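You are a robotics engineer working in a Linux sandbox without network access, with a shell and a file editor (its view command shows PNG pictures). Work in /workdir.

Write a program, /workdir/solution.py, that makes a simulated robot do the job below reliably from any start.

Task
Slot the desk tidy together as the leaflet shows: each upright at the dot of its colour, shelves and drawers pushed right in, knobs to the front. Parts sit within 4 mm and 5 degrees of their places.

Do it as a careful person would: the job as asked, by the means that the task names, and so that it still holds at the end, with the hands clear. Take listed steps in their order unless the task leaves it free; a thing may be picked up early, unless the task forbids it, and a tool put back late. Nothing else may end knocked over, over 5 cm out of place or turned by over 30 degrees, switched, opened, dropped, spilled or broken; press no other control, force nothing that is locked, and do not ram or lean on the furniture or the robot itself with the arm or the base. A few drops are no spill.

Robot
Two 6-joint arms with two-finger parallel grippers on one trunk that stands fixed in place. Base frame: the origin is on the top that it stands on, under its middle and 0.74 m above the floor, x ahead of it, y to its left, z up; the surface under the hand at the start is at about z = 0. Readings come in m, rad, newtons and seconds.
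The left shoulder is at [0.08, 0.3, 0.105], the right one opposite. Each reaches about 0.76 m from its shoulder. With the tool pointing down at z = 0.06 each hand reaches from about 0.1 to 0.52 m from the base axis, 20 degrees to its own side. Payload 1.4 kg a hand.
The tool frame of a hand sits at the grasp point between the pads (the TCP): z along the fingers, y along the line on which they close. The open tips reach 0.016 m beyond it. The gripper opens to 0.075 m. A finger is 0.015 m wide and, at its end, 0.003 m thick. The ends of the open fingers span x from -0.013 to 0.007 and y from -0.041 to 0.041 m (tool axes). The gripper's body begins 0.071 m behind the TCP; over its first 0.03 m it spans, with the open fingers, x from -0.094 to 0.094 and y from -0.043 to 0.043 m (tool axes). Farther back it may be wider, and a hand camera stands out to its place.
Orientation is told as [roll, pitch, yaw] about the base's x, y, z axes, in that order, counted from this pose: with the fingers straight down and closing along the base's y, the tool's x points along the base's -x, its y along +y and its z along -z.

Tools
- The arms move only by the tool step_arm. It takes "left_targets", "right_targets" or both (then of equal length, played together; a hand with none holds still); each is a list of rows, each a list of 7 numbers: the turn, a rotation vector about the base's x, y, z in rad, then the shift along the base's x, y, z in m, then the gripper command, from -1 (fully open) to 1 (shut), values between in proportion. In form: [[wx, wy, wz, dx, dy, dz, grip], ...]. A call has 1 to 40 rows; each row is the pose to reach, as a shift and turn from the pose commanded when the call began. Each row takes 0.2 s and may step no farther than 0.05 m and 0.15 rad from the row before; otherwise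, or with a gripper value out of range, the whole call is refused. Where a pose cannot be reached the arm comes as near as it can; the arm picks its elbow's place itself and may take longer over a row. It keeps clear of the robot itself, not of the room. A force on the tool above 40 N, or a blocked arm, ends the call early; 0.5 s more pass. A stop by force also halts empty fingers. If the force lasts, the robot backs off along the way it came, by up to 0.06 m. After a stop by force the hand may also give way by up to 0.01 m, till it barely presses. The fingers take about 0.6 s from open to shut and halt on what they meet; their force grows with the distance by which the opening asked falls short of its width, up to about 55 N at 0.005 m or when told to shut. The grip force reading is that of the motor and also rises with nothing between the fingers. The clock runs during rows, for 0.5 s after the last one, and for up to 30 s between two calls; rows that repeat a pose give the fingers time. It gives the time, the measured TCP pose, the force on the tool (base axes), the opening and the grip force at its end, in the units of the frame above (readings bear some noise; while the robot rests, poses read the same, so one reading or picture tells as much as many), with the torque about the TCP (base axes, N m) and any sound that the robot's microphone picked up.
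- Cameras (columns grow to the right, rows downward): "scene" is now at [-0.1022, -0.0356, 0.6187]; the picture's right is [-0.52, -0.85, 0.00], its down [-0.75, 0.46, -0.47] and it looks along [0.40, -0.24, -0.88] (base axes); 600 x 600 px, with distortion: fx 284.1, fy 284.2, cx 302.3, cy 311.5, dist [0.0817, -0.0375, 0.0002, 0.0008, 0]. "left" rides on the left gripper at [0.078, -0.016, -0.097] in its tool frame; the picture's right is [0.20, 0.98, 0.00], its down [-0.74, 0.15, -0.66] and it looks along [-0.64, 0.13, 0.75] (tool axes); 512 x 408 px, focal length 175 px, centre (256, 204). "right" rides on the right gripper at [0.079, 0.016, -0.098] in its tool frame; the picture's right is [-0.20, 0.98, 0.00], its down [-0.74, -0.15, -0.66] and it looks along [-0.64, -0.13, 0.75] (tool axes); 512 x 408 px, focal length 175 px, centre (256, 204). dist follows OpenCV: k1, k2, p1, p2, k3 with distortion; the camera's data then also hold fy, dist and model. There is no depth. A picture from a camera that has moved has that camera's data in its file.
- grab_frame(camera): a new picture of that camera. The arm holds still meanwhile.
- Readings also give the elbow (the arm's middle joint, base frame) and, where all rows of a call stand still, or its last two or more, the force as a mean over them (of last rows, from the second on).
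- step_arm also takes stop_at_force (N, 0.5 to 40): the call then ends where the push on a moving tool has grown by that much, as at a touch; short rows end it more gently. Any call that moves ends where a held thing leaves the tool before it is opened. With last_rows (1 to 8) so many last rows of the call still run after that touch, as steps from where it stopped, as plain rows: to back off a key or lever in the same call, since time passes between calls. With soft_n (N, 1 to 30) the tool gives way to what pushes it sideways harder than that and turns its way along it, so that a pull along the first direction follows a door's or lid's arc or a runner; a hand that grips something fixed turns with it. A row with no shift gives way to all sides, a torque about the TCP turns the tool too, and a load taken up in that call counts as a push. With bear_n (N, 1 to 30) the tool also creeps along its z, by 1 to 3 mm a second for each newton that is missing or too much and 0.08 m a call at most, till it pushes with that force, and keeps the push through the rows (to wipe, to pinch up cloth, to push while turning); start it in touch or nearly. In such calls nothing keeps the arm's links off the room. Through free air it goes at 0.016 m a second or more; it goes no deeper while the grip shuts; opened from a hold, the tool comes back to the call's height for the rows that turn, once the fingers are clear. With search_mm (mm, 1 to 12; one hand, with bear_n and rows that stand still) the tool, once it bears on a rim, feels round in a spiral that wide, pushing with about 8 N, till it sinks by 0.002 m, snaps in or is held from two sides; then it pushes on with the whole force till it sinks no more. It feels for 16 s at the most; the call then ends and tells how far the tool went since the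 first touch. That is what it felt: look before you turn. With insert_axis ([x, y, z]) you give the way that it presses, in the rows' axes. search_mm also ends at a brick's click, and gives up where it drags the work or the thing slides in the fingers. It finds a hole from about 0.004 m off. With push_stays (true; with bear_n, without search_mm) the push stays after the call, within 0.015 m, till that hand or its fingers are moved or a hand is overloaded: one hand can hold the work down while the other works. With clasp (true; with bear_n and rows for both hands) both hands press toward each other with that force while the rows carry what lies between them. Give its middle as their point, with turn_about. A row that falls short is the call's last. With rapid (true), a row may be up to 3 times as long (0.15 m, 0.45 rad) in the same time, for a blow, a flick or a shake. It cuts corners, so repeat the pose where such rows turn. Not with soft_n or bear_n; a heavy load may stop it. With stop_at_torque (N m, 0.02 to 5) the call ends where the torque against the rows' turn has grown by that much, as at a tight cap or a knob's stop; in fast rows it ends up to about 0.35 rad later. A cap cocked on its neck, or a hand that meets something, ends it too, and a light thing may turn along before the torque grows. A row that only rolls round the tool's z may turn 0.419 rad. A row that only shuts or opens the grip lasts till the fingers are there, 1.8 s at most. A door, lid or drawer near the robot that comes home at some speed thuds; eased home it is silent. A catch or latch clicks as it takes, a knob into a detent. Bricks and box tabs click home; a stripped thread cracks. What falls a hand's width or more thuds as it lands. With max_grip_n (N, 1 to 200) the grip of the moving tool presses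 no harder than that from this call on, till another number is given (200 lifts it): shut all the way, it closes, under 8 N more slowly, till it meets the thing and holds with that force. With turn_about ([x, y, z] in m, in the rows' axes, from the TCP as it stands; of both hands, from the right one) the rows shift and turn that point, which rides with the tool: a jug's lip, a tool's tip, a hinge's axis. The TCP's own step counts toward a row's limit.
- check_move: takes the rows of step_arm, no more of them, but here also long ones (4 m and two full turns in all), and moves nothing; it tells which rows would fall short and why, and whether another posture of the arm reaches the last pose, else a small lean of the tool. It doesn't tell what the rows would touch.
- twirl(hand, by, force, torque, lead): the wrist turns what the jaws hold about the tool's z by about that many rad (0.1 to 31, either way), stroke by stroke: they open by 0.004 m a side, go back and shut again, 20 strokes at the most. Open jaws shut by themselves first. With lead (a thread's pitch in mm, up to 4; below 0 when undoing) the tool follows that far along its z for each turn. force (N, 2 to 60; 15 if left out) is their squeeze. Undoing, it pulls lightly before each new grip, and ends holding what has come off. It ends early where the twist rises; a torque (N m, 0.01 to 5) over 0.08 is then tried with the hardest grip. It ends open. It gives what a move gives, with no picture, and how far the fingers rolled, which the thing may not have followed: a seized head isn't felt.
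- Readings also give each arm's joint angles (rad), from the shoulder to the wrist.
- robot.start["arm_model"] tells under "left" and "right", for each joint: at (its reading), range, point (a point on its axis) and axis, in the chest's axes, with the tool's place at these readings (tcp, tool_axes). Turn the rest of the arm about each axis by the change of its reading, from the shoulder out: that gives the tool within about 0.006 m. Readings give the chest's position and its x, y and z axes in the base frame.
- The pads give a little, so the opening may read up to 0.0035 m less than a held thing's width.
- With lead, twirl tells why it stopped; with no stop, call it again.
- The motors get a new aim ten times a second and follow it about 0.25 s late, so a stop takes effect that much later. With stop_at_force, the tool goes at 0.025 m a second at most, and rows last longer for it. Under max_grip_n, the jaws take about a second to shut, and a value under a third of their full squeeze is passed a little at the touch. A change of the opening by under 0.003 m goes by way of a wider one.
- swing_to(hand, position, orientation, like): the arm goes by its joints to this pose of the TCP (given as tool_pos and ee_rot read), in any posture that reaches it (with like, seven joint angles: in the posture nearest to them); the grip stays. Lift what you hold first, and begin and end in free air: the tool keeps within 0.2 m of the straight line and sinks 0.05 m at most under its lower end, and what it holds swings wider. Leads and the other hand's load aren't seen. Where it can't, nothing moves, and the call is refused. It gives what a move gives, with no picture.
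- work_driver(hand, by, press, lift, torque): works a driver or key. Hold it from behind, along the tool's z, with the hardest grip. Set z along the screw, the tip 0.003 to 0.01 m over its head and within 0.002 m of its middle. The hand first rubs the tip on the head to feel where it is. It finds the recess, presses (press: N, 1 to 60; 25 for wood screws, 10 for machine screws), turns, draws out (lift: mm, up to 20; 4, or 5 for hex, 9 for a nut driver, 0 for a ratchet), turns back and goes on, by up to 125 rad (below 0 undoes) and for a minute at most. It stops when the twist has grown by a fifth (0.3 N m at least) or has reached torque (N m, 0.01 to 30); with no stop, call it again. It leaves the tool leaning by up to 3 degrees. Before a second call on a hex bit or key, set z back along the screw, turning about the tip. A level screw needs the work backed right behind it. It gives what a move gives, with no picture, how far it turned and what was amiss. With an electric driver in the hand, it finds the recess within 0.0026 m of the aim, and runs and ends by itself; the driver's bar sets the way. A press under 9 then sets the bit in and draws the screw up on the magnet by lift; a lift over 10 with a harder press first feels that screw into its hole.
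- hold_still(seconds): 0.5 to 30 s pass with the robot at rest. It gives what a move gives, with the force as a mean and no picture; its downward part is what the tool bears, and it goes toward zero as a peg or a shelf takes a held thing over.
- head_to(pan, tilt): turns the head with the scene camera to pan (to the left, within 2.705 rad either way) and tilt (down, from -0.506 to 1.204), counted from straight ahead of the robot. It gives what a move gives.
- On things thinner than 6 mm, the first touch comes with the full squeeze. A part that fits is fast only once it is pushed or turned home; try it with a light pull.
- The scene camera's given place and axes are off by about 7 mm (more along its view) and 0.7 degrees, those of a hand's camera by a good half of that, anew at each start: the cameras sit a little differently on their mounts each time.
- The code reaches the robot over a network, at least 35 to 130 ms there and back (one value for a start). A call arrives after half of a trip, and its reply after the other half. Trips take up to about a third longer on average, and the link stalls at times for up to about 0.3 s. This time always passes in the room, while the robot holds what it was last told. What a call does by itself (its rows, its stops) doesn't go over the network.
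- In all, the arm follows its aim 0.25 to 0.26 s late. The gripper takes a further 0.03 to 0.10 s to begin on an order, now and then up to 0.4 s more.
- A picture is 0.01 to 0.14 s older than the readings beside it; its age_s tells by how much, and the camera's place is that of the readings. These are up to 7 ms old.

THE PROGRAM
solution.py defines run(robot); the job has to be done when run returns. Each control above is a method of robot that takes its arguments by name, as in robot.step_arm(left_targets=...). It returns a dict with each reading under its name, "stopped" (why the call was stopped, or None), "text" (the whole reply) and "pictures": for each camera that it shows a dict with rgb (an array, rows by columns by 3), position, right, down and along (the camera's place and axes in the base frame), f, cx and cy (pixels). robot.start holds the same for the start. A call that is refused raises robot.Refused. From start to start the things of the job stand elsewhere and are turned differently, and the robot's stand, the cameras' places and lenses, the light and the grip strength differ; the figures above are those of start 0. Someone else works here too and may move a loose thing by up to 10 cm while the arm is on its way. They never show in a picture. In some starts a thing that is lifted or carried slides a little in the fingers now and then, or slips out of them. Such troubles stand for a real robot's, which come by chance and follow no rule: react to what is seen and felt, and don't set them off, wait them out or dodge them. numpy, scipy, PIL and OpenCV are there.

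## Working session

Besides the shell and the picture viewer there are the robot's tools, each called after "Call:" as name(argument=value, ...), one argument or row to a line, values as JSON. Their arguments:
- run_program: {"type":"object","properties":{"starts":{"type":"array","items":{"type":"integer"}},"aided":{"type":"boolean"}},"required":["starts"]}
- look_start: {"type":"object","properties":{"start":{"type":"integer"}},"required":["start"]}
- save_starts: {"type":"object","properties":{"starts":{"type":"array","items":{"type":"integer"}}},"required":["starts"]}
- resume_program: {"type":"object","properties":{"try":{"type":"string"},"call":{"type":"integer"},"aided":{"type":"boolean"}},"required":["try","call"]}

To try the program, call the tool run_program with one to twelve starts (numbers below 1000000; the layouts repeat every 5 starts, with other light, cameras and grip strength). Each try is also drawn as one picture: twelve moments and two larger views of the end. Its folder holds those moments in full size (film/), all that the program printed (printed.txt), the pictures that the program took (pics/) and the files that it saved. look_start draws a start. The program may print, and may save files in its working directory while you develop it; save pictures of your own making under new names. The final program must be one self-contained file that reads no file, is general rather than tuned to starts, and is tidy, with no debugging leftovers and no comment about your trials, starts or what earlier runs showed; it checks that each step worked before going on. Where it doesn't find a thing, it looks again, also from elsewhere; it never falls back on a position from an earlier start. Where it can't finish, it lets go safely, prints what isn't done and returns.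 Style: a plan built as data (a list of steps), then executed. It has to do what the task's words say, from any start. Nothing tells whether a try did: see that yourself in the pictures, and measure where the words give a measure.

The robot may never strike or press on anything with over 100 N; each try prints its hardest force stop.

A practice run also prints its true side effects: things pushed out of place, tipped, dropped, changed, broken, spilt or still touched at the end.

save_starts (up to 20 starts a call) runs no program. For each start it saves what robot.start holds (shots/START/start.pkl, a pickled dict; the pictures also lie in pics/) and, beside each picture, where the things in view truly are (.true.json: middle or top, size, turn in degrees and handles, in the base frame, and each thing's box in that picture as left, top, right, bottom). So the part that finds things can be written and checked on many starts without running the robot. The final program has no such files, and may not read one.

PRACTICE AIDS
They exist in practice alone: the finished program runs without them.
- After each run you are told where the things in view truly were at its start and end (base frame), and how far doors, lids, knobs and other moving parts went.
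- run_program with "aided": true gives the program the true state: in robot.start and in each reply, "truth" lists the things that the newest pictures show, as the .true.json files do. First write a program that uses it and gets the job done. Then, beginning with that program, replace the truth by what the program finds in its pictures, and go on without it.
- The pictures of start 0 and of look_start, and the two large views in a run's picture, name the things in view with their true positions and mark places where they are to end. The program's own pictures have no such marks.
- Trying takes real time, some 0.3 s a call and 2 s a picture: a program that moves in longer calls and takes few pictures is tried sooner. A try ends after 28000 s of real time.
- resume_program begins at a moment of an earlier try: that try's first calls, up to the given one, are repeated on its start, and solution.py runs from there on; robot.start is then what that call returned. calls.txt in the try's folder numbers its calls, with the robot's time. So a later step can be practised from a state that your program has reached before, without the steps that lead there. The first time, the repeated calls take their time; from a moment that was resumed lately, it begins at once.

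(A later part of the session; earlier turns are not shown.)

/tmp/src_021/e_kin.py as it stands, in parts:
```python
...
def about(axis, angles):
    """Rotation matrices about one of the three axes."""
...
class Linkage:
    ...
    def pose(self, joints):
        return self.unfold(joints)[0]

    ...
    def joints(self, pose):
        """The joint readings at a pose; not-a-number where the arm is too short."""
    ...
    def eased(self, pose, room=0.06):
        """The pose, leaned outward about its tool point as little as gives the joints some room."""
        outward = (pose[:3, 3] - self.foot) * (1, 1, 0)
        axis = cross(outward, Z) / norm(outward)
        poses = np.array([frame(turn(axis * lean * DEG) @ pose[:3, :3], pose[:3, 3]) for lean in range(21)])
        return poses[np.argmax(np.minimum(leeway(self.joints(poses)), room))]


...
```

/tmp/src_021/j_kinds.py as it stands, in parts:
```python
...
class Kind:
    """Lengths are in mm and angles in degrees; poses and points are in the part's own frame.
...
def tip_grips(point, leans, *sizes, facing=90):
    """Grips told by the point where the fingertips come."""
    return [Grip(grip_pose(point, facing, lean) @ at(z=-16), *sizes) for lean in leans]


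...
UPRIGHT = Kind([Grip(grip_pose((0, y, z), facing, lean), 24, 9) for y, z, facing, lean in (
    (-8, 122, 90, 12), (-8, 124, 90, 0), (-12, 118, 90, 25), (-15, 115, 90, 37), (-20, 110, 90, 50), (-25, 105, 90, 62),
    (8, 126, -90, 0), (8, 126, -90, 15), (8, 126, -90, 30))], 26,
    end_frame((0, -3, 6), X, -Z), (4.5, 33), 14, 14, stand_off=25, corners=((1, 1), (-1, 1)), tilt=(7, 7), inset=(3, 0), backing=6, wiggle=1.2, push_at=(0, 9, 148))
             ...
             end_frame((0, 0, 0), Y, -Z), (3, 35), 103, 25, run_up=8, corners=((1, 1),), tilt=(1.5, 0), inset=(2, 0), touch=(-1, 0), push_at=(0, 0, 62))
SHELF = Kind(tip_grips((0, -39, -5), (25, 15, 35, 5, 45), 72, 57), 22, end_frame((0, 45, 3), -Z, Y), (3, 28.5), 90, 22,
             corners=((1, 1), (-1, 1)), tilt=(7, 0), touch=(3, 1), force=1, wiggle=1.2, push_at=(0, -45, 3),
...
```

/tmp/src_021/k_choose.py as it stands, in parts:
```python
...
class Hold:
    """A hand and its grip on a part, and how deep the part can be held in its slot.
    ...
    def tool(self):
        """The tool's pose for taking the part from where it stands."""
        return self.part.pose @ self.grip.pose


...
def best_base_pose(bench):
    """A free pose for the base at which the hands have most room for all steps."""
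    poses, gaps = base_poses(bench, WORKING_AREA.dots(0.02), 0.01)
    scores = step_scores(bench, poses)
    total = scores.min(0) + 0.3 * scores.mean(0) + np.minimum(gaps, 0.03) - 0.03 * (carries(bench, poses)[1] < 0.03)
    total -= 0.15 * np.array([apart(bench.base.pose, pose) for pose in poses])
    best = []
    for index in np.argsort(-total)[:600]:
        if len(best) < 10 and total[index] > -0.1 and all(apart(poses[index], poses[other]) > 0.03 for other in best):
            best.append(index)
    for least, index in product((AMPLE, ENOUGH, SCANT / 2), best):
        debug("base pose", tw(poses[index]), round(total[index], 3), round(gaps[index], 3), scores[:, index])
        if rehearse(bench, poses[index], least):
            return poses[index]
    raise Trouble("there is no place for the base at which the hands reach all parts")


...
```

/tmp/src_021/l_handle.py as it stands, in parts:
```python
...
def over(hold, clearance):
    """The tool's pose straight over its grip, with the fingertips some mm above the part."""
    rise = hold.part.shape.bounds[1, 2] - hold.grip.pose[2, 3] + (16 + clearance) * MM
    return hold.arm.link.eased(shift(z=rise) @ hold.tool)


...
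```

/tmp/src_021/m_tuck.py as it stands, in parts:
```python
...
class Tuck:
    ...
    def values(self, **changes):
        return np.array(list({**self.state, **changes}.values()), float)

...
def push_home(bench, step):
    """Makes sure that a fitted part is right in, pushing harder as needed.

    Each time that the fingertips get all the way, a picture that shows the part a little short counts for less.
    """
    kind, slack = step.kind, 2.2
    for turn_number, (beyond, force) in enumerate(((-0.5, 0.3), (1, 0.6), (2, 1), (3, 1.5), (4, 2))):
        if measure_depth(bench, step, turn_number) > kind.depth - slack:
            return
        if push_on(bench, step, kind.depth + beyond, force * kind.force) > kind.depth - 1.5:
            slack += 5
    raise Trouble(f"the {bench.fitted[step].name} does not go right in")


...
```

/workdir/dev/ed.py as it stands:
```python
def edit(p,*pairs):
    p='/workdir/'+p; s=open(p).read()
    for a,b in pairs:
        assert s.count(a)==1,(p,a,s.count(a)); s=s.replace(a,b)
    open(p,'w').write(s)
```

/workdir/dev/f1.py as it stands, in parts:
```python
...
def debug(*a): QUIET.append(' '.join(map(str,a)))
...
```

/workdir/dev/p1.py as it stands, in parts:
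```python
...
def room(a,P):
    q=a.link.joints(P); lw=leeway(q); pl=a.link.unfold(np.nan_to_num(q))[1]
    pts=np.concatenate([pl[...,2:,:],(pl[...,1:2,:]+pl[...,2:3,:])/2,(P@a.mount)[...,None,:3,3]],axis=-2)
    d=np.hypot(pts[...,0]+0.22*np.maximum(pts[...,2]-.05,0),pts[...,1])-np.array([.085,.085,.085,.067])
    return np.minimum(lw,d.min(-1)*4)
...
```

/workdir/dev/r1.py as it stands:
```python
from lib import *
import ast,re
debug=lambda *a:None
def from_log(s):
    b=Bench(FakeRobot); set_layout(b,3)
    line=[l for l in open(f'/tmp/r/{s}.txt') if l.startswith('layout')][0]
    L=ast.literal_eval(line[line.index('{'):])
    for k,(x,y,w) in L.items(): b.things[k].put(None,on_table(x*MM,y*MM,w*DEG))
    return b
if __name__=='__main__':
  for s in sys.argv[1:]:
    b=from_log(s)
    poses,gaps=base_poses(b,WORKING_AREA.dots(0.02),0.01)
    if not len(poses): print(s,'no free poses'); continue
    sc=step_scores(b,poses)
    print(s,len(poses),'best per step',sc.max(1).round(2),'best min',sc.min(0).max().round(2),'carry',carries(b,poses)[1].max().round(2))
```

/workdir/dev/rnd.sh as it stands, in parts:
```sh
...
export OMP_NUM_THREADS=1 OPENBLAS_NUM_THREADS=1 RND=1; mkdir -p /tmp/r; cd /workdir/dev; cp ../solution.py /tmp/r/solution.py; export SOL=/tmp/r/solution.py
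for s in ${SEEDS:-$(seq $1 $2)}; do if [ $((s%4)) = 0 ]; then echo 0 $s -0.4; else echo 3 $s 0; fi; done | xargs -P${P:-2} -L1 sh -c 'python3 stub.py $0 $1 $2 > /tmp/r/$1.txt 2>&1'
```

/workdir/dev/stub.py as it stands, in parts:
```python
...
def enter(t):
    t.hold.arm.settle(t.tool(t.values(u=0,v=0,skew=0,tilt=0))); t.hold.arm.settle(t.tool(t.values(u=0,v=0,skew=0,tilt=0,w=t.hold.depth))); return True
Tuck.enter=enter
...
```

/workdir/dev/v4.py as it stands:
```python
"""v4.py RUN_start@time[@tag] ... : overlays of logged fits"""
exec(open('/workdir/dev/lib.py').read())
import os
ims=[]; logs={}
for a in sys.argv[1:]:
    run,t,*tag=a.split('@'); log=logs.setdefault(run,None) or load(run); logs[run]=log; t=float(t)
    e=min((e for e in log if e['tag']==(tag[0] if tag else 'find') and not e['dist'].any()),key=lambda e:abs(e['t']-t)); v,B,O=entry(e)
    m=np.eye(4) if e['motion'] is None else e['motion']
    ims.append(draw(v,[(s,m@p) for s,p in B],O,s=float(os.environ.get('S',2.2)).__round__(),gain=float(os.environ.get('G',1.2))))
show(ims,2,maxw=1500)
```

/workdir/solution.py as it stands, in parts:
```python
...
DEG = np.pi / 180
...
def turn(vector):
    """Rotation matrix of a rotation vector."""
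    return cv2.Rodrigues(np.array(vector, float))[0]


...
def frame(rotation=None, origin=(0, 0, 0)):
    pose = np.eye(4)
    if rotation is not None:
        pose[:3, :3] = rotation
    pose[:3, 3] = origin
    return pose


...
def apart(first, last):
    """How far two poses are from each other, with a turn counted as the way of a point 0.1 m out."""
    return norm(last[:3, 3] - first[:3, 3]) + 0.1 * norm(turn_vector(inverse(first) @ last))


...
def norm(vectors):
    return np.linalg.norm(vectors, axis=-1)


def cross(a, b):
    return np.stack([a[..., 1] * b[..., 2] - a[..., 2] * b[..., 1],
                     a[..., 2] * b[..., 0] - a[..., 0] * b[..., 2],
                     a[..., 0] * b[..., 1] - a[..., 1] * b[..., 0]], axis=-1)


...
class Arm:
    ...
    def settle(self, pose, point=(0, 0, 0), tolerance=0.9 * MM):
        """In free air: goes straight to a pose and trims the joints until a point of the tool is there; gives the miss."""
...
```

```bash
cd /workdir; ls -t /tmp/r/*.txt | head -3; for s in $(seq 0 103); do f=/tmp/r/$s.txt; [ $f -nt /tmp/r/solution.py ] && echo "$s $(grep -E 'Stopped|together|Error' $f | tail -1 | cut -c1-70)"; done | grep -v together; find /tmp/r -name '*.txt' -newer /tmp/r/solution.py | wc -l
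```

```text
/tmp/r/53.txt
/tmp/r/52.txt
/tmp/r/51.txt
0 Stopped: there is no place for the base at which the hands reach all p
4 Stopped: the panda rail does not go in. Not done: slot the panda rail 
8 Stopped: there is no place for the base at which the hands reach all p
10 Stopped: the panda rail does not go in. Not done: slot the panda rail 
11 Stopped: the shelf 2 is not between the fingers. Not done: push in the
16 Stopped: the shelf 2 is not between the fingers. Not done: push in the
17 Stopped: the right arm cannot reach there. Not done: stand the red upr
20 Stopped: the shelf 2 is not between the fingers. Not done: push in the
24 Stopped: there is no place for the base at which the hands reach all p
29 Stopped: the panda rail does not go in. Not done: slot the panda rail 
31 Stopped: there is no place for the base at which the hands reach all p
32 Stopped: there is no place for the base at which the hands reach all p
46 Stopped: there is no place for the base at which the hands reach all p
49 Stopped: the right arm cannot reach there. Not done: stand the yellow 
51 Stopped: the panda rail does not go in. Not done: slot the panda rail 
53 
54
```

```bash
cd /workdir; awk '($1>55 && $1<170)' runs/021_start43/debug.txt | grep -v -E "settle|learn|offsets|candidate" | cut -c1-150 | head -50; echo ...; awk '($1>817 && $1<960) || ($1>1255 && $1<1400)' runs/021_start43/debug.txt | grep -v -E "settle|learn|offsets|candidate|find head|  > " | cut -c1-150 | head -100
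```

```text
  57.7 find left base 0.93 701 [-2.18 -1.07  0.18 -0.13  0.37  0.31]
  59.7 find left base 0.93 678 [ 0.42 -0.94  0.22 -0.1  -0.15  0.07]
  64.1 gripped base [ 0.98 -1.21 -0.45 -0.14  0.08  0.04] 0.0632
  67.2   held base 0.85 721 [ 0.11  0.12 -0.36  0.37 -0.04 -0.23]
  67.2   held base 0.85 721 [ 0.11  0.12 -0.36  0.37 -0.04 -0.23]
  67.2 travel left 0.025 2 0.11 [0.46 0.22 1.88 1.03 1.55 0.87]
  70.0 NOTE stopped in row 8 (left hand): the held thing left the tool; the commanded pose is now the measured one ["left joints allow a turn about th
  70.0 TROUBLE the left arm was stopped on its way
  73.8 travel left 0.025 2 0.66 [-0.4  -1.    1.9   0.67  1.57  0.  ]
  80.5 find head base 0.92 307 [-0.55  4.61  0.05  0.02 -0.    1.42]
  80.5 find head shelf rest 0.82 260 [-0.35 -0.24 -0.06 -0.01  0.02 -0.02]
  80.5 find head long holder 0.76 359 [-0.19  0.48  0.76  0.04  0.03  0.02]
  80.5 find head short holder 0.69 571 [-1.37 -1.02 -0.88 -0.02  0.15 -0.09]
  80.5 find head pink drawer 0.84 139 [ 0.56  0.34  0.17  0.01 -0.02  0.  ]
  80.5 find head mint drawer 0.88 63 [ 0.29  0.05  0.01 -0.   -0.01  0.15]
  80.5 find head purple drawer 0.69 83 [ 0.18 -0.09 -0.09 -0.01 -0.    0.19]
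  80.5 zones [array([-1.05, -0.55]), array([-0.17,  0.35]), array([0.71, 1.03])]
  80.5 travel left 0.025 2 0.6 [ 0.76 -0.19  2.    1.07  1.55  0.01]
  87.5 find left base 0.92 645 [ 0.67  1.11  0.24  0.15 -0.08 -0.17]
  87.5 travel left 0.025 2 0.01 [ 0.76 -0.19  2.    1.07  1.55  0.01]
  89.5 find left base 0.92 639 [ 0.13  1.07  0.31  0.2  -0.01 -0.04]
  89.5 travel left 0.025 2 0.55 [-0.57 -0.46  2.18  1.16  1.55  0.01]
  95.7 find left shelf rest 0.87 580 [-5.26 -4.54  0.24 -0.33  1.25  0.27]
  95.7 travel left 0.025 2 0.32 [-0.24 -0.04  1.63  1.03  1.55  0.01]
 100.0 find left long holder 0.76 711 [-5.43  0.54 -0.87 -0.14  1.15  0.14]
 100.0 travel left 0.025 2 0.46 [-0.4  -1.    1.9   0.67  1.57  0.  ]
 105.4 travel right 0.025 2 0.56 [ 0.81 -0.44  1.83  1.2   1.57 -0.01]
 111.3 find right short holder 0.71 1157 [-0.69  0.27  0.32  0.28  0.1   0.02]
 111.3 travel right 0.025 6 0.3 [ 0.21 -0.58  2.18  1.25  1.57 -0.01]
 118.7 find right pink drawer 0.88 242 [ 5.71  0.58 -2.01 -0.21 -0.44  0.11]
 118.7 travel right 0.025 2 0.32 [-0.48 -0.25  2.    1.37  1.58  0.  ]
 123.0 find right mint drawer 0.92 249 [ 2.51 -2.89 -0.4  -0.26 -0.23  0.52]
 123.0 travel right 0.025 2 0.42 [ 0.34  0.18  1.58  1.09  1.58 -0.  ]
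 128.1 find right purple drawer 0.88 276 [-3.65  5.97  0.05  0.34  0.06 -0.46]
 128.1 travel right 0.025 2 0.63 [-0.4  -1.    1.9   0.67  1.57  0.  ]
 134.8 base pose [325.  140.    0.    0.    0.  -67.5] 0.169 0.022 [0.18 0.12 0.11 0.23 0.23 0.2  0.18 0.25 0.25 0.25 0.12 0.13 0.25]
 134.8 hold stand the back board in the base back board left 2 14 0.18
 134.8 hold stand the red upright at its dot red upright right 5 14 0.12
 134.8 hold stand the yellow upright at its dot yellow upright right 3 14 0.11
 134.8 hold stand the green upright at its dot green upright right 2 14 0.23
 134.8 hold stand the blue upright at its dot blue upright right 2 14 0.23
 134.8 hold slot the panda rail over the uprights panda rail left 4 14 0.2
 134.8 hold slide the lemon panel down the middle lemon panel left 4 56 0.18
 134.8 push left 0.34 [ 0.34  0.   -0.94] [-0.94  0.   -0.34]
 134.8 hold push in the left shelf shelf 1 left 0 58 0.25
 134.8 push right 0.33 [ 0.    0.87 -0.5 ] [-0.   -0.5  -0.87]
 134.8 hold push in the lower right shelf shelf 2 left 0 58 0.25
 134.8 stopover shelf 2 left 0.2 [205.42 491.34  14.     0.     0.   -76.89]
 134.8 hold push in the lower right shelf shelf 2 left 0 58 0.25
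 134.8 push right 0.33 [ 0.    0.87 -0.5 ] [-0.   -0.5  -0.87]
...
 817.7 STEP 9 push in the left shelf 
 817.7 zones [array([-1.05, -0.55]), array([-0.17,  0.37]), array([0.73, 1.03])]
 817.7 hold push in the left shelf shelf 1 left 0 58 0.25
 820.1 travel left 0.025 2 0.47 [-1.19 -0.39  2.35  0.91  1.21 -0.9 ]
 825.2 find left shelf rest 0.89 550 [-2.72 -3.8  -0.89 -0.54  1.43  0.09]
 827.1 find left shelf rest 0.86 560 [-5.38 -2.26 -1.9  -0.59  1.6   0.08]
 827.1   refit shelf 1 0.91 104 [-0.1  -0.12 -0.02 -0.09  0.14  0.02]
 831.5 gripped shelf 1 [-1.26  0.22  1.41  0.24 -0.03  0.3 ] 0.0556
 834.4   held shelf 1 0.78 88 [ 0.13  0.05  0.78 -0.06 -0.03 -0.26]
 834.4   held shelf 1 0.78 88 [-0.07  0.02  0.92 -0.08  0.04 -0.24]
 834.4 travel left 0.025 5 1.35 [ 1.33 -0.27  2.33  1.18  2.11  1.78]
 839.4 NOTE stopped in row 14 (left hand): the held thing left the tool; the commanded pose is now the measured one ["left joints allow a turn about t
 839.4 TROUBLE the left arm was stopped on its way
 843.1 travel left 0.025 2 0.1 [-0.59 -0.48  2.2   1.16  1.56  0.01]
 845.5 find left shelf rest 0.7 580 [-5.1  -0.16  0.13 -0.37  0.98 -0.32]
 845.5   refit shelf 1 0.07 113 [-1.57  0.01  0.14 -0.19  0.26 -0.2 ]
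 845.5   refit shelf 1 0.23 108 [10.92  7.79 -0.22 -2.91 -0.08 -0.55]
 845.5 travel left 0.025 2 0.12 [-0.5  -0.43  2.17  1.22  1.76  0.77]
 848.6 find left shelf rest 0.72 446 [-2.72 -0.29  0.3  -0.12  0.65  0.01]
 848.6   refit shelf 1 0.06 94 [-0.22 -0.05  0.01 -0.12 -0.09 -0.07]
 848.6   refit shelf 1 0.34 100 [13.87  0.41 -0.96 -0.41  2.77  0.18]
 848.6 travel left 0.025 2 0.17 [-0.66 -0.11  2.1   1.15  1.58  0.28]
 851.8 find left shelf rest 0.69 573 [-2.45 -0.55  0.76  0.18  0.44  0.28]
 851.8   refit shelf 1 0.04 115 [-0.5  -0.19  0.05 -0.18  0.24 -0.11]
 851.8   refit shelf 1 0.14 104 [11.29  0.5  -0.53 -0.94  0.87 -3.75]
 851.8 travel left 0.025 2 0.44 [-0.4  -1.    1.9   0.67  1.57  0.  ]
 857.0 locate shelf rest 0.6 [225.73 405.58  -0.19  -0.02   0.25 -76.59]
 857.0 zones [array([-1.05, -0.55]), array([-0.17,  0.37]), array([0.71, 1.03])]
 857.0 travel left 0.025 2 0.3 [-0.57 -0.48  2.19  1.16  1.58  0.  ]
 862.8 find left shelf rest 0.71 579 [-2.54 -0.82 -0.2  -0.3   0.32  0.22]
 862.8   refit shelf 1 0.08 114 [-1.27 -0.09  0.11 -0.1   0.19 -0.1 ]
 862.8   refit shelf 1 0.27 108 [11.33  8.57 -0.45 -3.34  0.57 -1.17]
 862.8 travel left 0.025 2 0.11 [-0.47 -0.43  2.16  1.22  1.76  0.78]
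 866.0 find left shelf rest 0.69 452 [-0.16  0.16  0.08 -0.06  0.26 -0.09]
 866.0   refit shelf 1 0.05 97 [ 0.13  0.12 -0.01  0.04 -0.02  0.02]
 866.0   refit shelf 1 0.29 101 [13.89 -1.45 -1.13 -0.23  2.93  0.04]
 866.0 travel left 0.025 2 0.22 [-0.66 -0.43  2.16  1.22  1.39 -0.77]
 870.7 find left shelf rest 0.61 592 [-1.15  0.83  0.26 -0.02  0.03  0.03]
 870.7   refit shelf 1 0.09 151 [ 3.27  0.05 -0.12  0.05 -0.08  0.16]
 870.7   refit shelf 1 0.17 144 [ 3.67  8.53  0.15 -0.93  0.06  0.07]
 870.7 travel left 0.025 2 0.35 [-0.4  -1.    1.9   0.67  1.57  0.  ]
 875.9 locate shelf rest 0.59 [225.99 405.98  -0.86   0.09   0.29 -76.52]
 875.9 zones [array([-1.05, -0.55]), array([-0.17,  0.37]), array([0.71, 1.03])]
 875.9 locate shelf 1 0.48 [ 253.77  515.84   -0.53   -0.11   -0.22 -159.16]
 875.9 PLACED shelf 1 [ 253.77  515.84   -0.53   -0.11   -0.22 -159.16] [204.34 489.8    0.     0.     0.   -76.64]
 875.9 zones [array([-1.05, -0.55]), array([-0.17,  0.37]), array([0.71, 1.03])]
 875.9 travel left 0.025 2 0.99 [-0.9   0.82  0.71  1.34  1.58  0.  ]
 888.2 find left shelf 1 0.02 140 [-1.17 -5.93  0.38 -0.08  0.07 -0.18]
 888.2 locate shelf 1 0.27 [302.7  834.61   1.45  -0.24   0.21 -89.8 ]
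 888.2 travel left 0.025 2 0.43 [-0.9   0.25  1.48  0.89  1.58  0.  ]
 893.9 find left shelf 1 0.03 111 [-3.81 -1.39  0.82 -0.06  0.12 -0.04]
 893.9 locate shelf 1 0.3 [439.87 837.42   0.63  -0.04   0.01 -90.96]
 893.9 travel left 0.025 2 0.31 [-0.9   0.11  2.04  0.2   1.58  0.  ]
 898.5 find left shelf 1 0.04 121 [-0.14 -3.09  0.2  -0.03  0.02  0.14]
 898.5 locate shelf 1 0.0 [0. 0. 0. 0. 0. 0.]
 898.5 travel left 0.025 2 0.56 [-0.4  -1.    1.9   0.67  1.57  0.  ]
 905.2 locate shelf 1 0.48 [ 253.37  515.77   -0.55   -0.08   -0.23 -158.29]
 905.2 PLACED shelf 1 [ 253.37  515.77   -0.55   -0.08   -0.23 -158.29] [ 372.84  694.41    0.     -0.     -0.   -159.21]
 905.2 zones [array([-1.05, -0.55]), array([-0.17,  0.37]), array([0.71, 1.03])]
 905.2 travel left 0.025 2 0.45 [-0.85 -0.11  1.97  1.01  1.58  0.  ]
 911.6 find left shelf 1 0.49 99 [ 1.94  3.35 -0.14 -0.01 -0.03  3.89]
 911.6 locate shelf 1 0.63 [252.06 495.44  -9.65  -0.07   1.58 -63.08]
 911.6 PLACED shelf 1 [252.06 495.44  -9.65  -0.07   1.58 -63.08] [ 253.41  517.05    0.     -0.     -0.   -158.3 ]
 911.6 find left shelf 1 0.52 138 [-5.05 -5.57  0.78  0.11  0.24  0.01]
 911.6 travel left 0.025 2 0.45 [-0.4  -1.    1.9   0.67  1.57  0.  ]
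 917.5 locate shelf 1 0.48 [ 253.41  515.12   -0.66   -0.04   -0.14 -157.42]
 917.5 zones [array([-1.05, -0.55]), array([-0.17,  0.37]), array([0.71, 1.03])]
 917.5 hold push in the left shelf shelf 3 left 0 58 0.25
 917.5 stopover shelf 3 left 0.17 [196.28 -84.13  20.     0.     0.   -73.73]
 920.1 travel left 0.025 2 0.61 [-0.16  0.26  1.82  1.31  1.56  0.08]
 926.4 find left shelf rest 0.8 537 [ 0.74 -4.13  1.21 -0.58 -0.17  0.07]
 928.3 find left shelf rest 0.81 552 [ 0.89 -2.15 -0.15 -0.39 -0.34 -0.04]
 928.3   refit shelf 3 0.97 114 [ 0.04  0.03  0.04 -0.06 -0.03 -0.03]
 932.5 gripped shelf 3 [ 0.26  0.21  0.11 -0.15 -0.04 -0.19] 0.0554
 935.5   held shelf 3 0.96 108 [-0.18  0.09 -0.58  0.04  0.24 -0.55]
 935.5   held shelf 3 0.97 108 [-0.03  0.12 -1.01 -0.02  0.84 -0.51]
 935.5 travel left 0.025 5 0.84 [0.93 0.7  1.23 1.31 1.33 1.21]
 947.4 find left short holder 0.84 138 [ 1.14 -7.13  5.43 -0.19 -0.68  0.14]
 947.4   held shelf 3 0.96 108 [-0.19  0.04 -0.61  0.08  0.22 -0.57]
 947.4   held shelf 3 0.97 108 [-0.04  0.08 -1.03  0.03  0.84 -0.53]
 956.4 find left short holder 0.71 280 [ 1.73  0.09  6.35 -0.82 -0.63  0.03]
 956.4 hold push in the left shelf shelf 3 left 0 58 0.25
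 958.1 travel left 0.025 3 0.26 [1.42 0.56 1.25 1.38 1.99 1.72]
1255.7 STEP 11 push in the upper right shelf 
1255.7 locate base 0.6 [323.29 138.61   0.62   0.55  -0.11 -67.29]
1255.7 locate shelf 1 0.49 [ 252.6   515.22   -1.22   -0.07    0.15 -154.36]
1255.7 zones [array([-1.05, -0.55]), array([-0.17,  0.37]), array([0.73, 1.03])]
1255.7 hold push in the upper right shelf shelf 1 left 0 72 0.25
1255.7 stopover shelf 1 left 0.02 [204.34 491.07  14.     0.     0.   -76.73]
1260.0 travel left 0.025 2 0.58 [-0.75  0.21  1.87  1.06  1.56 -0.28]
1266.1 find left shelf 1 0.48 120 [  0.14 -11.07  -2.12  -0.64  -0.06   1.2 ]
1266.1 locate shelf 1 0.5 [245.84 491.66  -1.65  -0.1    0.35 -60.72]
1268.7 find left shelf 1 0.43 122 [ 0.17 -5.72 -2.68 -0.66 -0.13  2.71]
1268.7 locate shelf 1 0.43 [ 256.39  513.54   -2.65    0.04   -0.16 -157.46]
1276.5 TROUBLE no hand can bring the shelf 1 to its place
1276.5 travel left 0.025 2 0.58 [-0.4  -1.    1.9   0.67  1.57  0.  ]
1282.7 locate base 0.6 [323.24 138.63   0.6    0.52  -0.15 -67.3 ]
1282.7 locate shelf 1 0.58 [263.9  500.76   0.74  -0.22   0.   -69.16]
1282.7 PLACED shelf 1 [263.9  500.76   0.74  -0.22   0.   -69.16] [254.13 496.08   0.     0.     0.   -62.7 ]
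1282.7 zones [array([-1.05, -0.55]), array([-0.17,  0.37]), array([0.65, 1.03])]
```

```bash
cd /workdir; awk '($1>1282 && $1<1330)' runs/021_start43/debug.txt | grep -v -E "settle|learn|offsets|candidate|find head|  > " | cut -c1-150 | head -30; S=4 python3 dev/v4.py 021_start43@845.5@find 021_start43@911.6 021_start43@1268.7
```

```text
1282.7 locate base 0.6 [323.24 138.63   0.6    0.52  -0.15 -67.3 ]
1282.7 locate shelf 1 0.58 [263.9  500.76   0.74  -0.22   0.   -69.16]
1282.7 PLACED shelf 1 [263.9  500.76   0.74  -0.22   0.   -69.16] [254.13 496.08   0.     0.     0.   -62.7 ]
1282.7 zones [array([-1.05, -0.55]), array([-0.17,  0.37]), array([0.65, 1.03])]
1282.7 hold push in the upper right shelf shelf 1 left 0 72 0.25
1282.7 stopover shelf 1 left 0.02 [204.47 491.24  14.     0.     0.   -76.74]
1282.7 travel left 0.025 2 0.51 [-0.81 -0.02  2.11  0.82  1.46 -0.41]
1290.9 find left shelf 1 0.5 113 [-3.28  2.63 -4.2  -1.   -0.3   1.54]
1290.9 locate shelf 1 0.39 [262.87 497.38  -3.47  -0.22   0.31 -60.32]
1293.2 find left shelf 1 0.49 115 [-2.64  0.7  -3.39 -0.77 -0.19  1.96]
1293.2 locate shelf 1 0.63 [263.52 509.65  -6.86  -0.72   0.92 -66.41]
1293.2 PLACED shelf 1 [263.52 509.65  -6.86  -0.72   0.92 -66.41] [259.57 503.69   0.     0.     0.   -68.65]
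1293.2 find left shelf 1 0.5 115 [-2.74 -0.32 -3.26 -0.74 -0.16  1.86]
1297.7 gripped shelf 1 [ 1.02 -3.33  3.86  1.05  0.05  0.18] 0.0563
1300.6   held shelf 1 0.28 121 [ 0.84 -0.04  0.46  0.27  0.35  0.05]
1300.6   held shelf 1 0.37 119 [-0.87  0.21  4.33  0.37  3.65 -0.14]
1300.6   held shelf 1 0.53 111 [-0.22 -0.16 12.23  0.85 12.4   1.03]
1300.6 travel left 0.025 3 0.22 [-1.06 -0.29  2.4   0.7   1.21 -0.77]
1305.0 find left shelf rest 0.76 434 [-3.69  2.64 -2.91  0.86  1.25 -1.25]
1305.0   held shelf 1 0.56 111 [-0.16 -0.19 12.25  1.27 12.5   1.13]
1305.0   held shelf 1 0.19 111 [2.   0.19 6.75 0.26 8.14 0.04]
1305.0   held shelf 1 0.33 110 [-3.42  0.05 18.05  0.24 10.07 -0.35]
1314.9 find left shelf rest 0.81 478 [-1.55 -2.05  1.62 -0.53  1.2   1.01]
1314.9 hold push in the upper right shelf shelf 1 left 0 72 0.25
1316.6 travel left 0.025 2 0.12 [-1.18 -0.43  2.37  0.91  1.24 -0.9 ]
1319.0 find left shelf rest 0.81 567 [-5.76 -0.83  1.04 -0.42  1.3   0.27]
1320.9 find left shelf rest 0.79 550 [-4.18 -0.62  1.03 -0.37  1.21  0.4 ]
1320.9   refit shelf 1 0.91 104 [-0.01 -0.64  0.22 -0.26 -0.14  0.28]
1325.9 gripped shelf 1 [-0.36 -0.36 -1.12 -0.16  0.07  0.1 ] 0.0556
1328.8   held shelf 1 0.75 88 [ 0.2  -0.03 -0.04  0.17  0.19 -0.18]
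```

View /workdir/v/a.png

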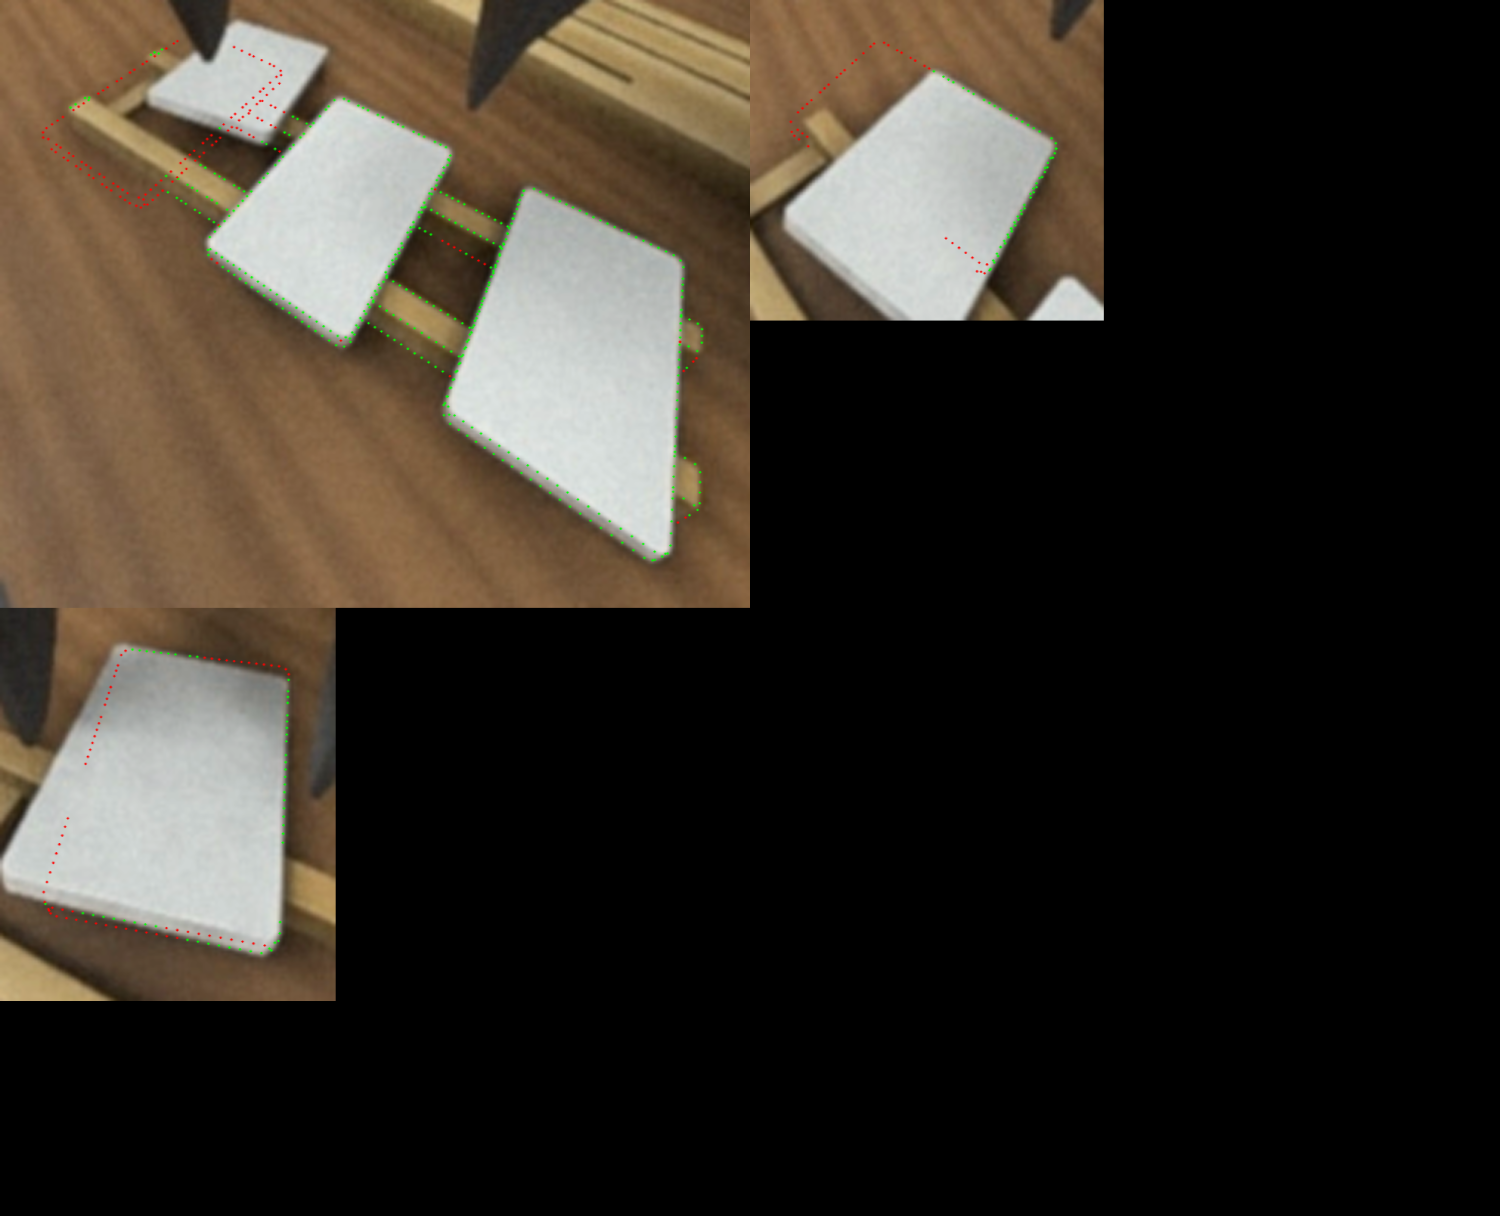

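```bash
cd /workdir; cat > dev/sl.py <<'EOF'
import glob,re,sys
for f in sorted(glob.glob('/workdir/runs/0*/debug.txt')):
    if int(f.split('/')[-2][:3])<int(sys.argv[1]): continue
    out=[];cur=None;n=0
    groups={}
    for l in open(f):
        m=re.match(r'\s*([\d.]+) gripped (.*) \[',l)
        if m: cur=(float(m[1]),m[2]); groups[cur]={}; continue
        m=re.match(r'\s*([\d.]+)\s+held (.*) ([\d.]+) (\d+) \[(.*)\]',l)
        if m and cur: groups[cur].setdefault(float(m[1]),[]).append((float(m[3]),[float(x) for x in m[5].split()]))
        m=re.match(r'\s*([\d.]+) NOTE.*left the tool',l)
        if m: groups[cur]['out']=float(m[1])
    for (t,name),g in groups.items():
        if 'out' in g: out.append(f'{name}:OUT@{g["out"]-t:.0f}s'); continue
        for tt,fits in g.items():
            q,v=max([(q-0.045*i,v) for i,(q,v) in enumerate(fits)])
            if q>0.45 and (abs(v[2])>3.5 or abs(v[4])>3.5): out.append(f'{name}:{v[2]:.0f}mm,{v[4]:.0f}d@{tt-t:.0f}s'); break
    print(f.split('/')[-2][:11],len(groups),' '.join(out))
EOF
python3 dev/sl.py 18
```

```text
018_start11 17 back board:-6mm,0d@8s red upright:-2mm,6d@38s green upright:-5mm,3d@31s shelf 1:-6mm,5d@3s purple drawer:0mm,4d@170s
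018_start12 18 green upright:-6mm,3d@8s lemon panel:-7mm,4d@3s mint drawer:0mm,4d@23s
018_start13 18 
018_start14 17 
018_start20 3 
019_start16 0 
019_start17 18 lemon panel:-4mm,3d@10s
019_start18 18 lemon panel:-4mm,2d@11s
019_start19 17 
019_start22 18 
019_start23 7 panda rail:0mm,5d@38s
019_start24 17 
019_start25 0 
019_start50 3 back board:-12mm,-0d@9s
020_start27 17 
020_start28 19 red upright:-17mm,4d@3s blue upright:-6mm,3d@18s shelf 1:OUT@3s
020_start29 17 pink drawer:-1mm,4d@13s
020_start32 18 
020_start33 18 
020_start34 18 
020_start55 16 red upright:-6mm,9d@20s yellow upright:-3mm,5d@17s mint drawer:-1mm,4d@19s purple drawer:OUT@7s
020_start60 0 
020_start65 0 
021_start37 18 
021_start38 18 
021_start39 18 
021_start42 18 back board:-5mm,1d@8s lemon panel:-4mm,5d@11s
021_start43 21 base:OUT@6s shelf 1:OUT@8s shelf 1:12mm,12d@7s pink drawer:-0mm,4d@45s
021_start44 17 
021_start70 16 
```

```bash
cd /workdir; for s in 0 8 24 32 31 46; do echo "== $s"; grep -E "^layout|^moved" /tmp/r/$s.txt | cut -c1-330; grep -E "base pose" /tmp/r/$s.txt | head -2 | cut -c1-150; grep "rehearsal fails" /tmp/r/$s.txt | sed 's/\[.*//; s/^ *[0-9.]* //' | sort | uniq -c; done; for s in 17 49 11 16; do echo "== $s"; grep -B7 -m1 "TROUBLE" /tmp/r/$s.txt | cut -c1-150; done
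```

```text
== 0
layout -0.4 {'base': [282.0, -310.0, -119.0], 'long holder': [375.0, -1.0, -61.0], 'short holder': [326.0, -516.0, -122.0], 'shelf rest': [239.0, -44.0, -73.0], 'pink drawer': [182.0, -608.0, -86.0], 'mint drawer': [214.0, -781.0, -120.0], 'purple drawer': [437.0, -657.0, -55.0]}
  27.0 base pose [ 310.   -334.78    0.     -0.     -0.   -150.  ] 0.054 0.011 [0.02 0.24 0.25 0.25 0.23 0.22 0.19 0.25 0.07 0.07 0.25 0.06 0.01]
  27.0 base pose [ 385.   -289.78    0.      0.      0.    -90.  ] 0.013 0.017 [ 0.02  0.25  0.25  0.25  0.25 -0.    0.03  0.1   0.04  0.17  0.09 -0.0
     39 rehearsal fails push in the left shelf 
     18 rehearsal fails push in the lower right shelf 
      3 rehearsal fails push in the mint drawer 
      3 rehearsal fails slot the panda rail over the uprights 
     27 rehearsal fails stand the back board in the base 
== 8
moved purple drawer
layout -0.4 {'base': [259.0, -275.0, -101.0], 'long holder': [421.0, 4.0, -96.0], 'short holder': [224.0, -537.0, -115.0], 'shelf rest': [204.0, -31.0, -105.0], 'pink drawer': [169.0, -671.0, -96.0], 'mint drawer': [224.0, -770.0, -92.0], 'purple drawer': [391.0, -631.0, -113.0]}
  30.2 base pose [ 325.   -299.62    0.     -0.     -0.   -142.5 ] 0.187 0.012 [0.23 0.25 0.25 0.25 0.25 0.22 0.22 0.25 0.14 0.13 0.25 0.14 0.14]
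  30.2 base pose [ 310.   -314.62    0.     -0.     -0.   -150.  ] 0.142 0.023 [0.23 0.25 0.25 0.25 0.23 0.22 0.21 0.25 0.13 0.12 0.25 0.08 0.11]
     18 rehearsal fails push in the left shelf 
     63 rehearsal fails push in the lower right shelf 
      9 rehearsal fails push in the purple drawer 
== 24
layout -0.4 {'base': [259.0, -303.0, -83.0], 'long holder': [404.0, -24.0, -84.0], 'short holder': [313.0, -551.0, -72.0], 'shelf rest': [235.0, -1.0, -95.0], 'pink drawer': [217.0, -684.0, -100.0], 'mint drawer': [222.0, -795.0, -79.0], 'purple drawer': [480.0, -625.0, -101.0]}
  28.8 base pose [ 310.   -298.15    0.     -0.     -0.   -150.  ] 0.089 0.011 [0.22 0.23 0.23 0.25 0.17 0.22 0.19 0.25 0.17 0.13 0.25 0.04 0.15]
  28.8 base pose [ 310.   -328.15    0.     -0.     -0.   -150.  ] 0.075 0.022 [0.22 0.23 0.23 0.25 0.22 0.22 0.17 0.25 0.1  0.09 0.25 0.02 0.09]
     72 rehearsal fails push in the lower right shelf 
      9 rehearsal fails push in the mint drawer 
      3 rehearsal fails push in the pink drawer 
      6 rehearsal fails slot the panda rail over the uprights 
== 32
layout -0.4 {'base': [247.0, -295.0, -97.0], 'long holder': [393.0, -13.0, -57.0], 'short holder': [332.0, -523.0, -66.0], 'shelf rest': [202.0, -26.0, -86.0], 'pink drawer': [217.0, -603.0, -95.0], 'mint drawer': [240.0, -782.0, -112.0], 'purple drawer': [356.0, -680.0, -81.0]}
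  28.4 base pose [ 310.   -319.96    0.     -0.     -0.   -150.  ] 0.1 0.025 [0.04 0.25 0.23 0.25 0.23 0.23 0.21 0.23 0.14 0.12 0.25 0.09 0.11]
  28.4 base pose [ 325.   -289.96    0.     -0.     -0.   -142.5 ] 0.091 0.012 [0.04 0.25 0.23 0.25 0.25 0.23 0.23 0.23 0.19 0.16 0.25 0.09 0.16]
     36 rehearsal fails push in the left shelf 
     45 rehearsal fails push in the lower right shelf 
      6 rehearsal fails push in the mint drawer 
      3 rehearsal fails stand the back board in the base 
== 31
layout 0.0 {'base': [302.0, 80.0, -77.0], 'long holder': [402.0, 387.0, -119.0], 'short holder': [144.0, -147.0, -56.0], 'shelf rest': [225.0, 367.0, -94.0], 'pink drawer': [218.0, -285.0, -94.0], 'mint drawer': [262.0, -379.0, -80.0], 'purple drawer': [411.0, -220.0, -64.0]}
  38.0 base pose [325.   80.    0.   -0.   -0.  -97.5] 0.055 0.04 [ 0.06  0.02  0.01  0.23  0.17 -0.    0.01  0.25  0.19  0.23  0.08  0.12  0.22]
  38.0 base pose [ 295.   35.    0.   -0.   -0. -105.] 0.024 0.028 [ 0.04  0.02  0.08  0.25  0.2  -0.01 -0.02  0.23  0.05  0.14  0.14  0.05  0.11]
     18 rehearsal fails stand the back board in the base 
     72 rehearsal fails stand the red upright at its dot 
== 46
layout 0.0 {'base': [302.0, 81.0, -104.0], 'long holder': [411.0, 410.0, -116.0], 'short holder': [297.0, -152.0, -73.0], 'shelf rest': [231.0, 358.0, -115.0], 'pink drawer': [236.0, -287.0, -110.0], 'mint drawer': [250.0, -378.0, -88.0], 'purple drawer': [447.0, -307.0, -73.0]}
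  38.2 base pose [325.   65.    0.   -0.   -0.  -97.5] 0.044 0.018 [ 0.05  0.06  0.14  0.23  0.25 -0.   -0.01  0.24  0.19  0.23  0.08  0.07  0.22]
  38.2 base pose [355.  95.   0.   0.   0. -90.] 0.03 0.027 [ 0.03  0.03  0.11  0.23  0.23 -0.01 -0.03  0.25  0.25  0.25  0.07  0.14  0.25]
      3 rehearsal fails push in the pink drawer 
      3 rehearsal fails push in the upper right shelf 
      3 rehearsal fails slide the lemon panel down the middle 
     30 rehearsal fails slot the panda rail over the uprights 
     21 rehearsal fails stand the back board in the base 
     30 rehearsal fails stand the red upright at its dot 
== 17
 109.0   offsets [-0.  0. -0.  0.  0.  0.] place [ 236.45 -404.37 -102.2 ] seen [0. 0. 0. 0. 0. 0.]
 109.0 find head purple drawer 0.9 300 [0. 0. 0. 0. 0. 0.]
 109.0   learn purple drawer 0 0.0
 109.0   offsets [-0.  0. -0.  0.  0.  0.] place [ 401.02 -313.44  -84.33] seen [0. 0. 0. 0. 0. 0.]
 109.0 zones [array([-1.,  1.])]
 109.0 hold stand the red upright at its dot red upright right 4 14 0.12
Trying again to stand the red upright at its dot: the right arm cannot reach there.
 110.2 TROUBLE the right arm cannot reach there
== 49
 163.8   offsets [-0.  0. -0.  0.  0.  0.] place [ 223.7  -403.14 -115.24] seen [0. 0. 0. 0. 0. 0.]
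 163.8 find head purple drawer 0.9 300 [0. 0. 0. 0. 0. 0.]
 163.8   learn purple drawer 0 0.0
 163.8   offsets [-0.  0. -0.  0.  0.  0.] place [ 469.21 -227.53  -63.68] seen [0. 0. 0. 0. 0. 0.]
 163.8 zones [array([-1.,  1.])]
 163.8 hold stand the yellow upright at its dot yellow upright right 4 14 0.14
Trying again to stand the yellow upright at its dot: the right arm cannot reach there.
 165.0 TROUBLE the right arm cannot reach there
== 11
 710.2   learn shelf rest 0 0.0
 710.2   offsets [-0.87  0.06  0.32 -1.7   2.08  2.22] place [216.84 377.25 -87.74] seen [ 0.  0.  0. -0.  0. -0.]
 710.2   refit shelf 2 0.9 300 [0. 0. 0. 0. 0. 0.]
 711.2   settle [ 0.   -0.01  0.    0.01  0.14  0.  ] [-1.  1.  1. -1. -1. -1.] 0.02
 714.2 gripped shelf 2 [ 0.02 -0.01 -0.02 -0.    0.01  0.  ] 0
 714.2 grip 0
Trying again to push in the upper right shelf: the shelf 2 is not between the fingers.
 714.2 TROUBLE the shelf 2 is not between the fingers
== 16
 545.6   learn long holder 0 0.0
 545.6   offsets [ 0.45 -0.64  0.48 -3.89  1.78 -1.37] place [ 394.54  -18.44 -120.55] seen [-0. -0.  0.  0. -0.  0.]
 545.6   refit shelf 2 0.9 300 [0. 0. 0. 0. 0. 0.]
 546.6   settle [-0.   -0.01  0.01  0.   -0.   -0.  ] [ 1.  1.  1. -1.  1.  1.] 0.0
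 549.6 gripped shelf 2 [ 0.    0.01 -0.02  0.   -0.   -0.  ] 0
 549.6 grip 0
Trying again to push in the lower right shelf: the shelf 2 is not between the fingers.
 549.6 TROUBLE the shelf 2 is not between the fingers
```

```bash
cd /workdir; grep -E "hold |stopover|TROUBLE" /tmp/r/11.txt | tail -8 | cut -c1-150; grep -E "hold |stopover|TROUBLE" /tmp/r/17.txt | tail -6 | cut -c1-150; grep layout /tmp/r/17.txt; cd dev; cat > r3.py <<'EOF'
from r1 import *
b=from_log(17); up=b.things['red upright']
for g in (2,3,4,5):
    h=Hold(b.arms[1],up,UPRIGHT,UPRIGHT.grips[g]); print(g,h.arm.link.joints(h.tool),h.arm.link.joints(over(h,8)),h.arm.link.joints(over(h,35)))
EOF
python3 r3.py
```

```text
 562.8 hold push in the lower right shelf shelf 3 left 0 58 0.25
 677.4 hold push in the upper right shelf shelf 2 left 4 76 0.18
 677.4 stopover shelf 2 left 0.13 [213.36 465.18  14.     0.     0.   -87.74]
 701.4 hold push in the upper right shelf shelf 2 left 4 76 0.18
 714.2 TROUBLE the shelf 2 is not between the fingers
 729.8 hold push in the upper right shelf shelf 2 left 4 76 0.18
 742.6 TROUBLE the shelf 2 is not between the fingers
 758.2 hold push in the upper right shelf shelf 2 left 4 76 0.18
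  61.2 hold stand the back board in the base back board left 0 14 0.16
 109.0 hold stand the red upright at its dot red upright right 4 14 0.12
 110.2 TROUBLE the right arm cannot reach there
 110.2 hold stand the red upright at its dot red upright right 4 14 -0.02
 110.2 TROUBLE the right arm cannot reach there
 110.2 hold stand the red upright at its dot red upright right 4 14 -0.02
layout 0.0 {'base': [298.0, 85.0, -85.0], 'long holder': [396.0, 345.0, -96.0], 'short holder': [137.0, -143.0, -82.0], 'shelf rest': [167.0, 417.0, -66.0], 'pink drawer': [218.0, -265.0, -92.0], 'mint drawer': [236.0, -404.0, -102.0], 'purple drawer': [401.0, -313.0, -84.0]}
2 [ 1.38 -0.43  2.18  1.24  1.98  1.21] [ 1.38 -0.39  1.94  1.45  1.98  1.21] [ 1.4  -0.45  1.88  1.47  2.    1.23]
3 [ 1.6  -0.44  2.24  1.27  2.21  1.43] [ 1.61 -0.43  2.    1.47  2.22  1.44] [ 1.69 -0.56  2.    1.47  2.31  1.53]
4 [ 1.84 -0.37  2.29  1.37  2.43  1.77] [ 1.92 -0.44  2.12  1.6   2.51  1.91] [ 1.93 -0.43  2.01  1.7   2.52  1.93]
5 [ 2.02 -0.19  2.32  1.54  2.57  2.17] [ 2.02 -0.24  2.09  1.82  2.57  2.17] [ 2.02 -0.24  1.98  1.93  2.57  2.17]
```

```bash
cd /workdir/dev; cat > p_tmp.py <<'EOF'
from ed import edit
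edit('src/e_kin.py',
('''        """The pose, leaned outward about its tool point as little as gives the joints some room."""
        outward = (pose[:3, 3] - self.foot) * (1, 1, 0)
        axis = cross(outward, Z) / norm(outward)
        poses = np.array([frame(turn(axis * lean * DEG) @ pose[:3, :3], pose[:3, 3]) for lean in range(21)])
''','''        """The pose, leaned more or less outward about its tool point, as little as gives the joints some room."""
        outward = (pose[:3, 3] - self.foot) * (1, 1, 0)
        axes = about(2, np.array([0, 40, -40]) * DEG) @ cross(outward, Z) / norm(outward)
        poses = np.array([frame(turn(axis * lean * DEG) @ pose[:3, :3], pose[:3, 3]) for lean in range(21) for axis in axes])
'''))
edit('src/j_kinds.py',
('''SHELF = Kind(tip_grips((0, -39, -5), (25, 15, 35, 5, 45), 72, 57), 22, ''',
'''SHELF = Kind([grip for lean, y in ((25, -39), (15, -39), (35, -37), (5, -38), (45, -34.5))
              for grip in tip_grips((0, y, -5), [lean], 72, 57)], 22,
             '''))
edit('src/k_choose.py',
('''    for index in np.argsort(-total)[:600]:
        if len(best) < 10 and total[index] > -0.1 and all(apart(poses[index], poses[other]) > 0.03 for other in best):
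            best.append(index)
''','''    while len(best) < 14 and total.max(initial=-1) > -0.15:
        best.append(total.argmax())
        distances = np.array([apart(poses[best[-1]], pose) for pose in poses])
        total -= np.where(distances < 0.03, 9, 0.03 * (distances < 0.1))
'''))
edit('src/m_tuck.py',('kind, slack = step.kind, 2.2','kind, slack = step.kind, 1.8'))
edit('dev/stub.py',
('''t.hold.arm.settle(t.tool(t.values(u=0,v=0,skew=0,tilt=0))); t.hold''','''t.hold.arm.settle(t.tool(t.values(u=0,v=0,skew=0,tilt=0,w=0))); t.hold'''))
edit('dev/rnd.sh',('else echo 3 $s 0; fi','elif [ $((s%8)) = 1 ]; then echo 3 $s -0.2; elif [ $((s%16)) = 7 ]; then echo 3 $s 0.15; else echo 3 $s 0; fi'))
EOF
python3 p_tmp.py; cat > rs.sh <<'EOF'
#!/bin/bash
n=0; for f in $(find /tmp/r -name '*.txt' -newer /tmp/r/solution.py | sort -V); do r=$(grep -E 'Stopped|together|Error' $f | tail -1 | cut -c1-110); n=$((n+1)); case "$r" in *together*) ;; *) echo "$(basename $f .txt) $r";; esac; done; echo "of $n"
EOF
chmod +x rs.sh; ./rs.sh | tail -14; pkill xargs; pkill -f stub.py; cd ..; dev/build.sh dev/e4.py; SEEDS="0 8 24 32 31 46 4 10 29 51 11 16 20" dev/rnd.sh; dev/rs.sh
```

```text
10 Stopped: the panda rail does not go in. Not done: slot the panda rail over the uprights; slide the lemon panel
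11 Stopped: the shelf 2 is not between the fingers. Not done: push in the upper right shelf; push in the pink dra
16 Stopped: the shelf 2 is not between the fingers. Not done: push in the lower right shelf; push in the upper ri
17 Stopped: the right arm cannot reach there. Not done: stand the red upright at its dot; stand the yellow uprigh
20 Stopped: the shelf 2 is not between the fingers. Not done: push in the lower right shelf; push in the upper ri
24 Stopped: there is no place for the base at which the hands reach all parts. Not done: set the base down within
29 Stopped: the panda rail does not go in. Not done: slot the panda rail over the uprights; slide the lemon panel
31 Stopped: there is no place for the base at which the hands reach all parts. Not done: set the base down within
32 Stopped: there is no place for the base at which the hands reach all parts. Not done: set the base down within
46 Stopped: there is no place for the base at which the hands reach all parts. Not done: set the base down within
49 Stopped: the right arm cannot reach there. Not done: stand the yellow upright at its dot; stand the green upri
51 Stopped: the panda rail does not go in. Not done: slot the panda rail over the uprights; slide the lemon panel
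56 
of 57
Still running in the background as job /tmp/bash_jobs.1000/2dadd20d6297 (pid 15623).
```

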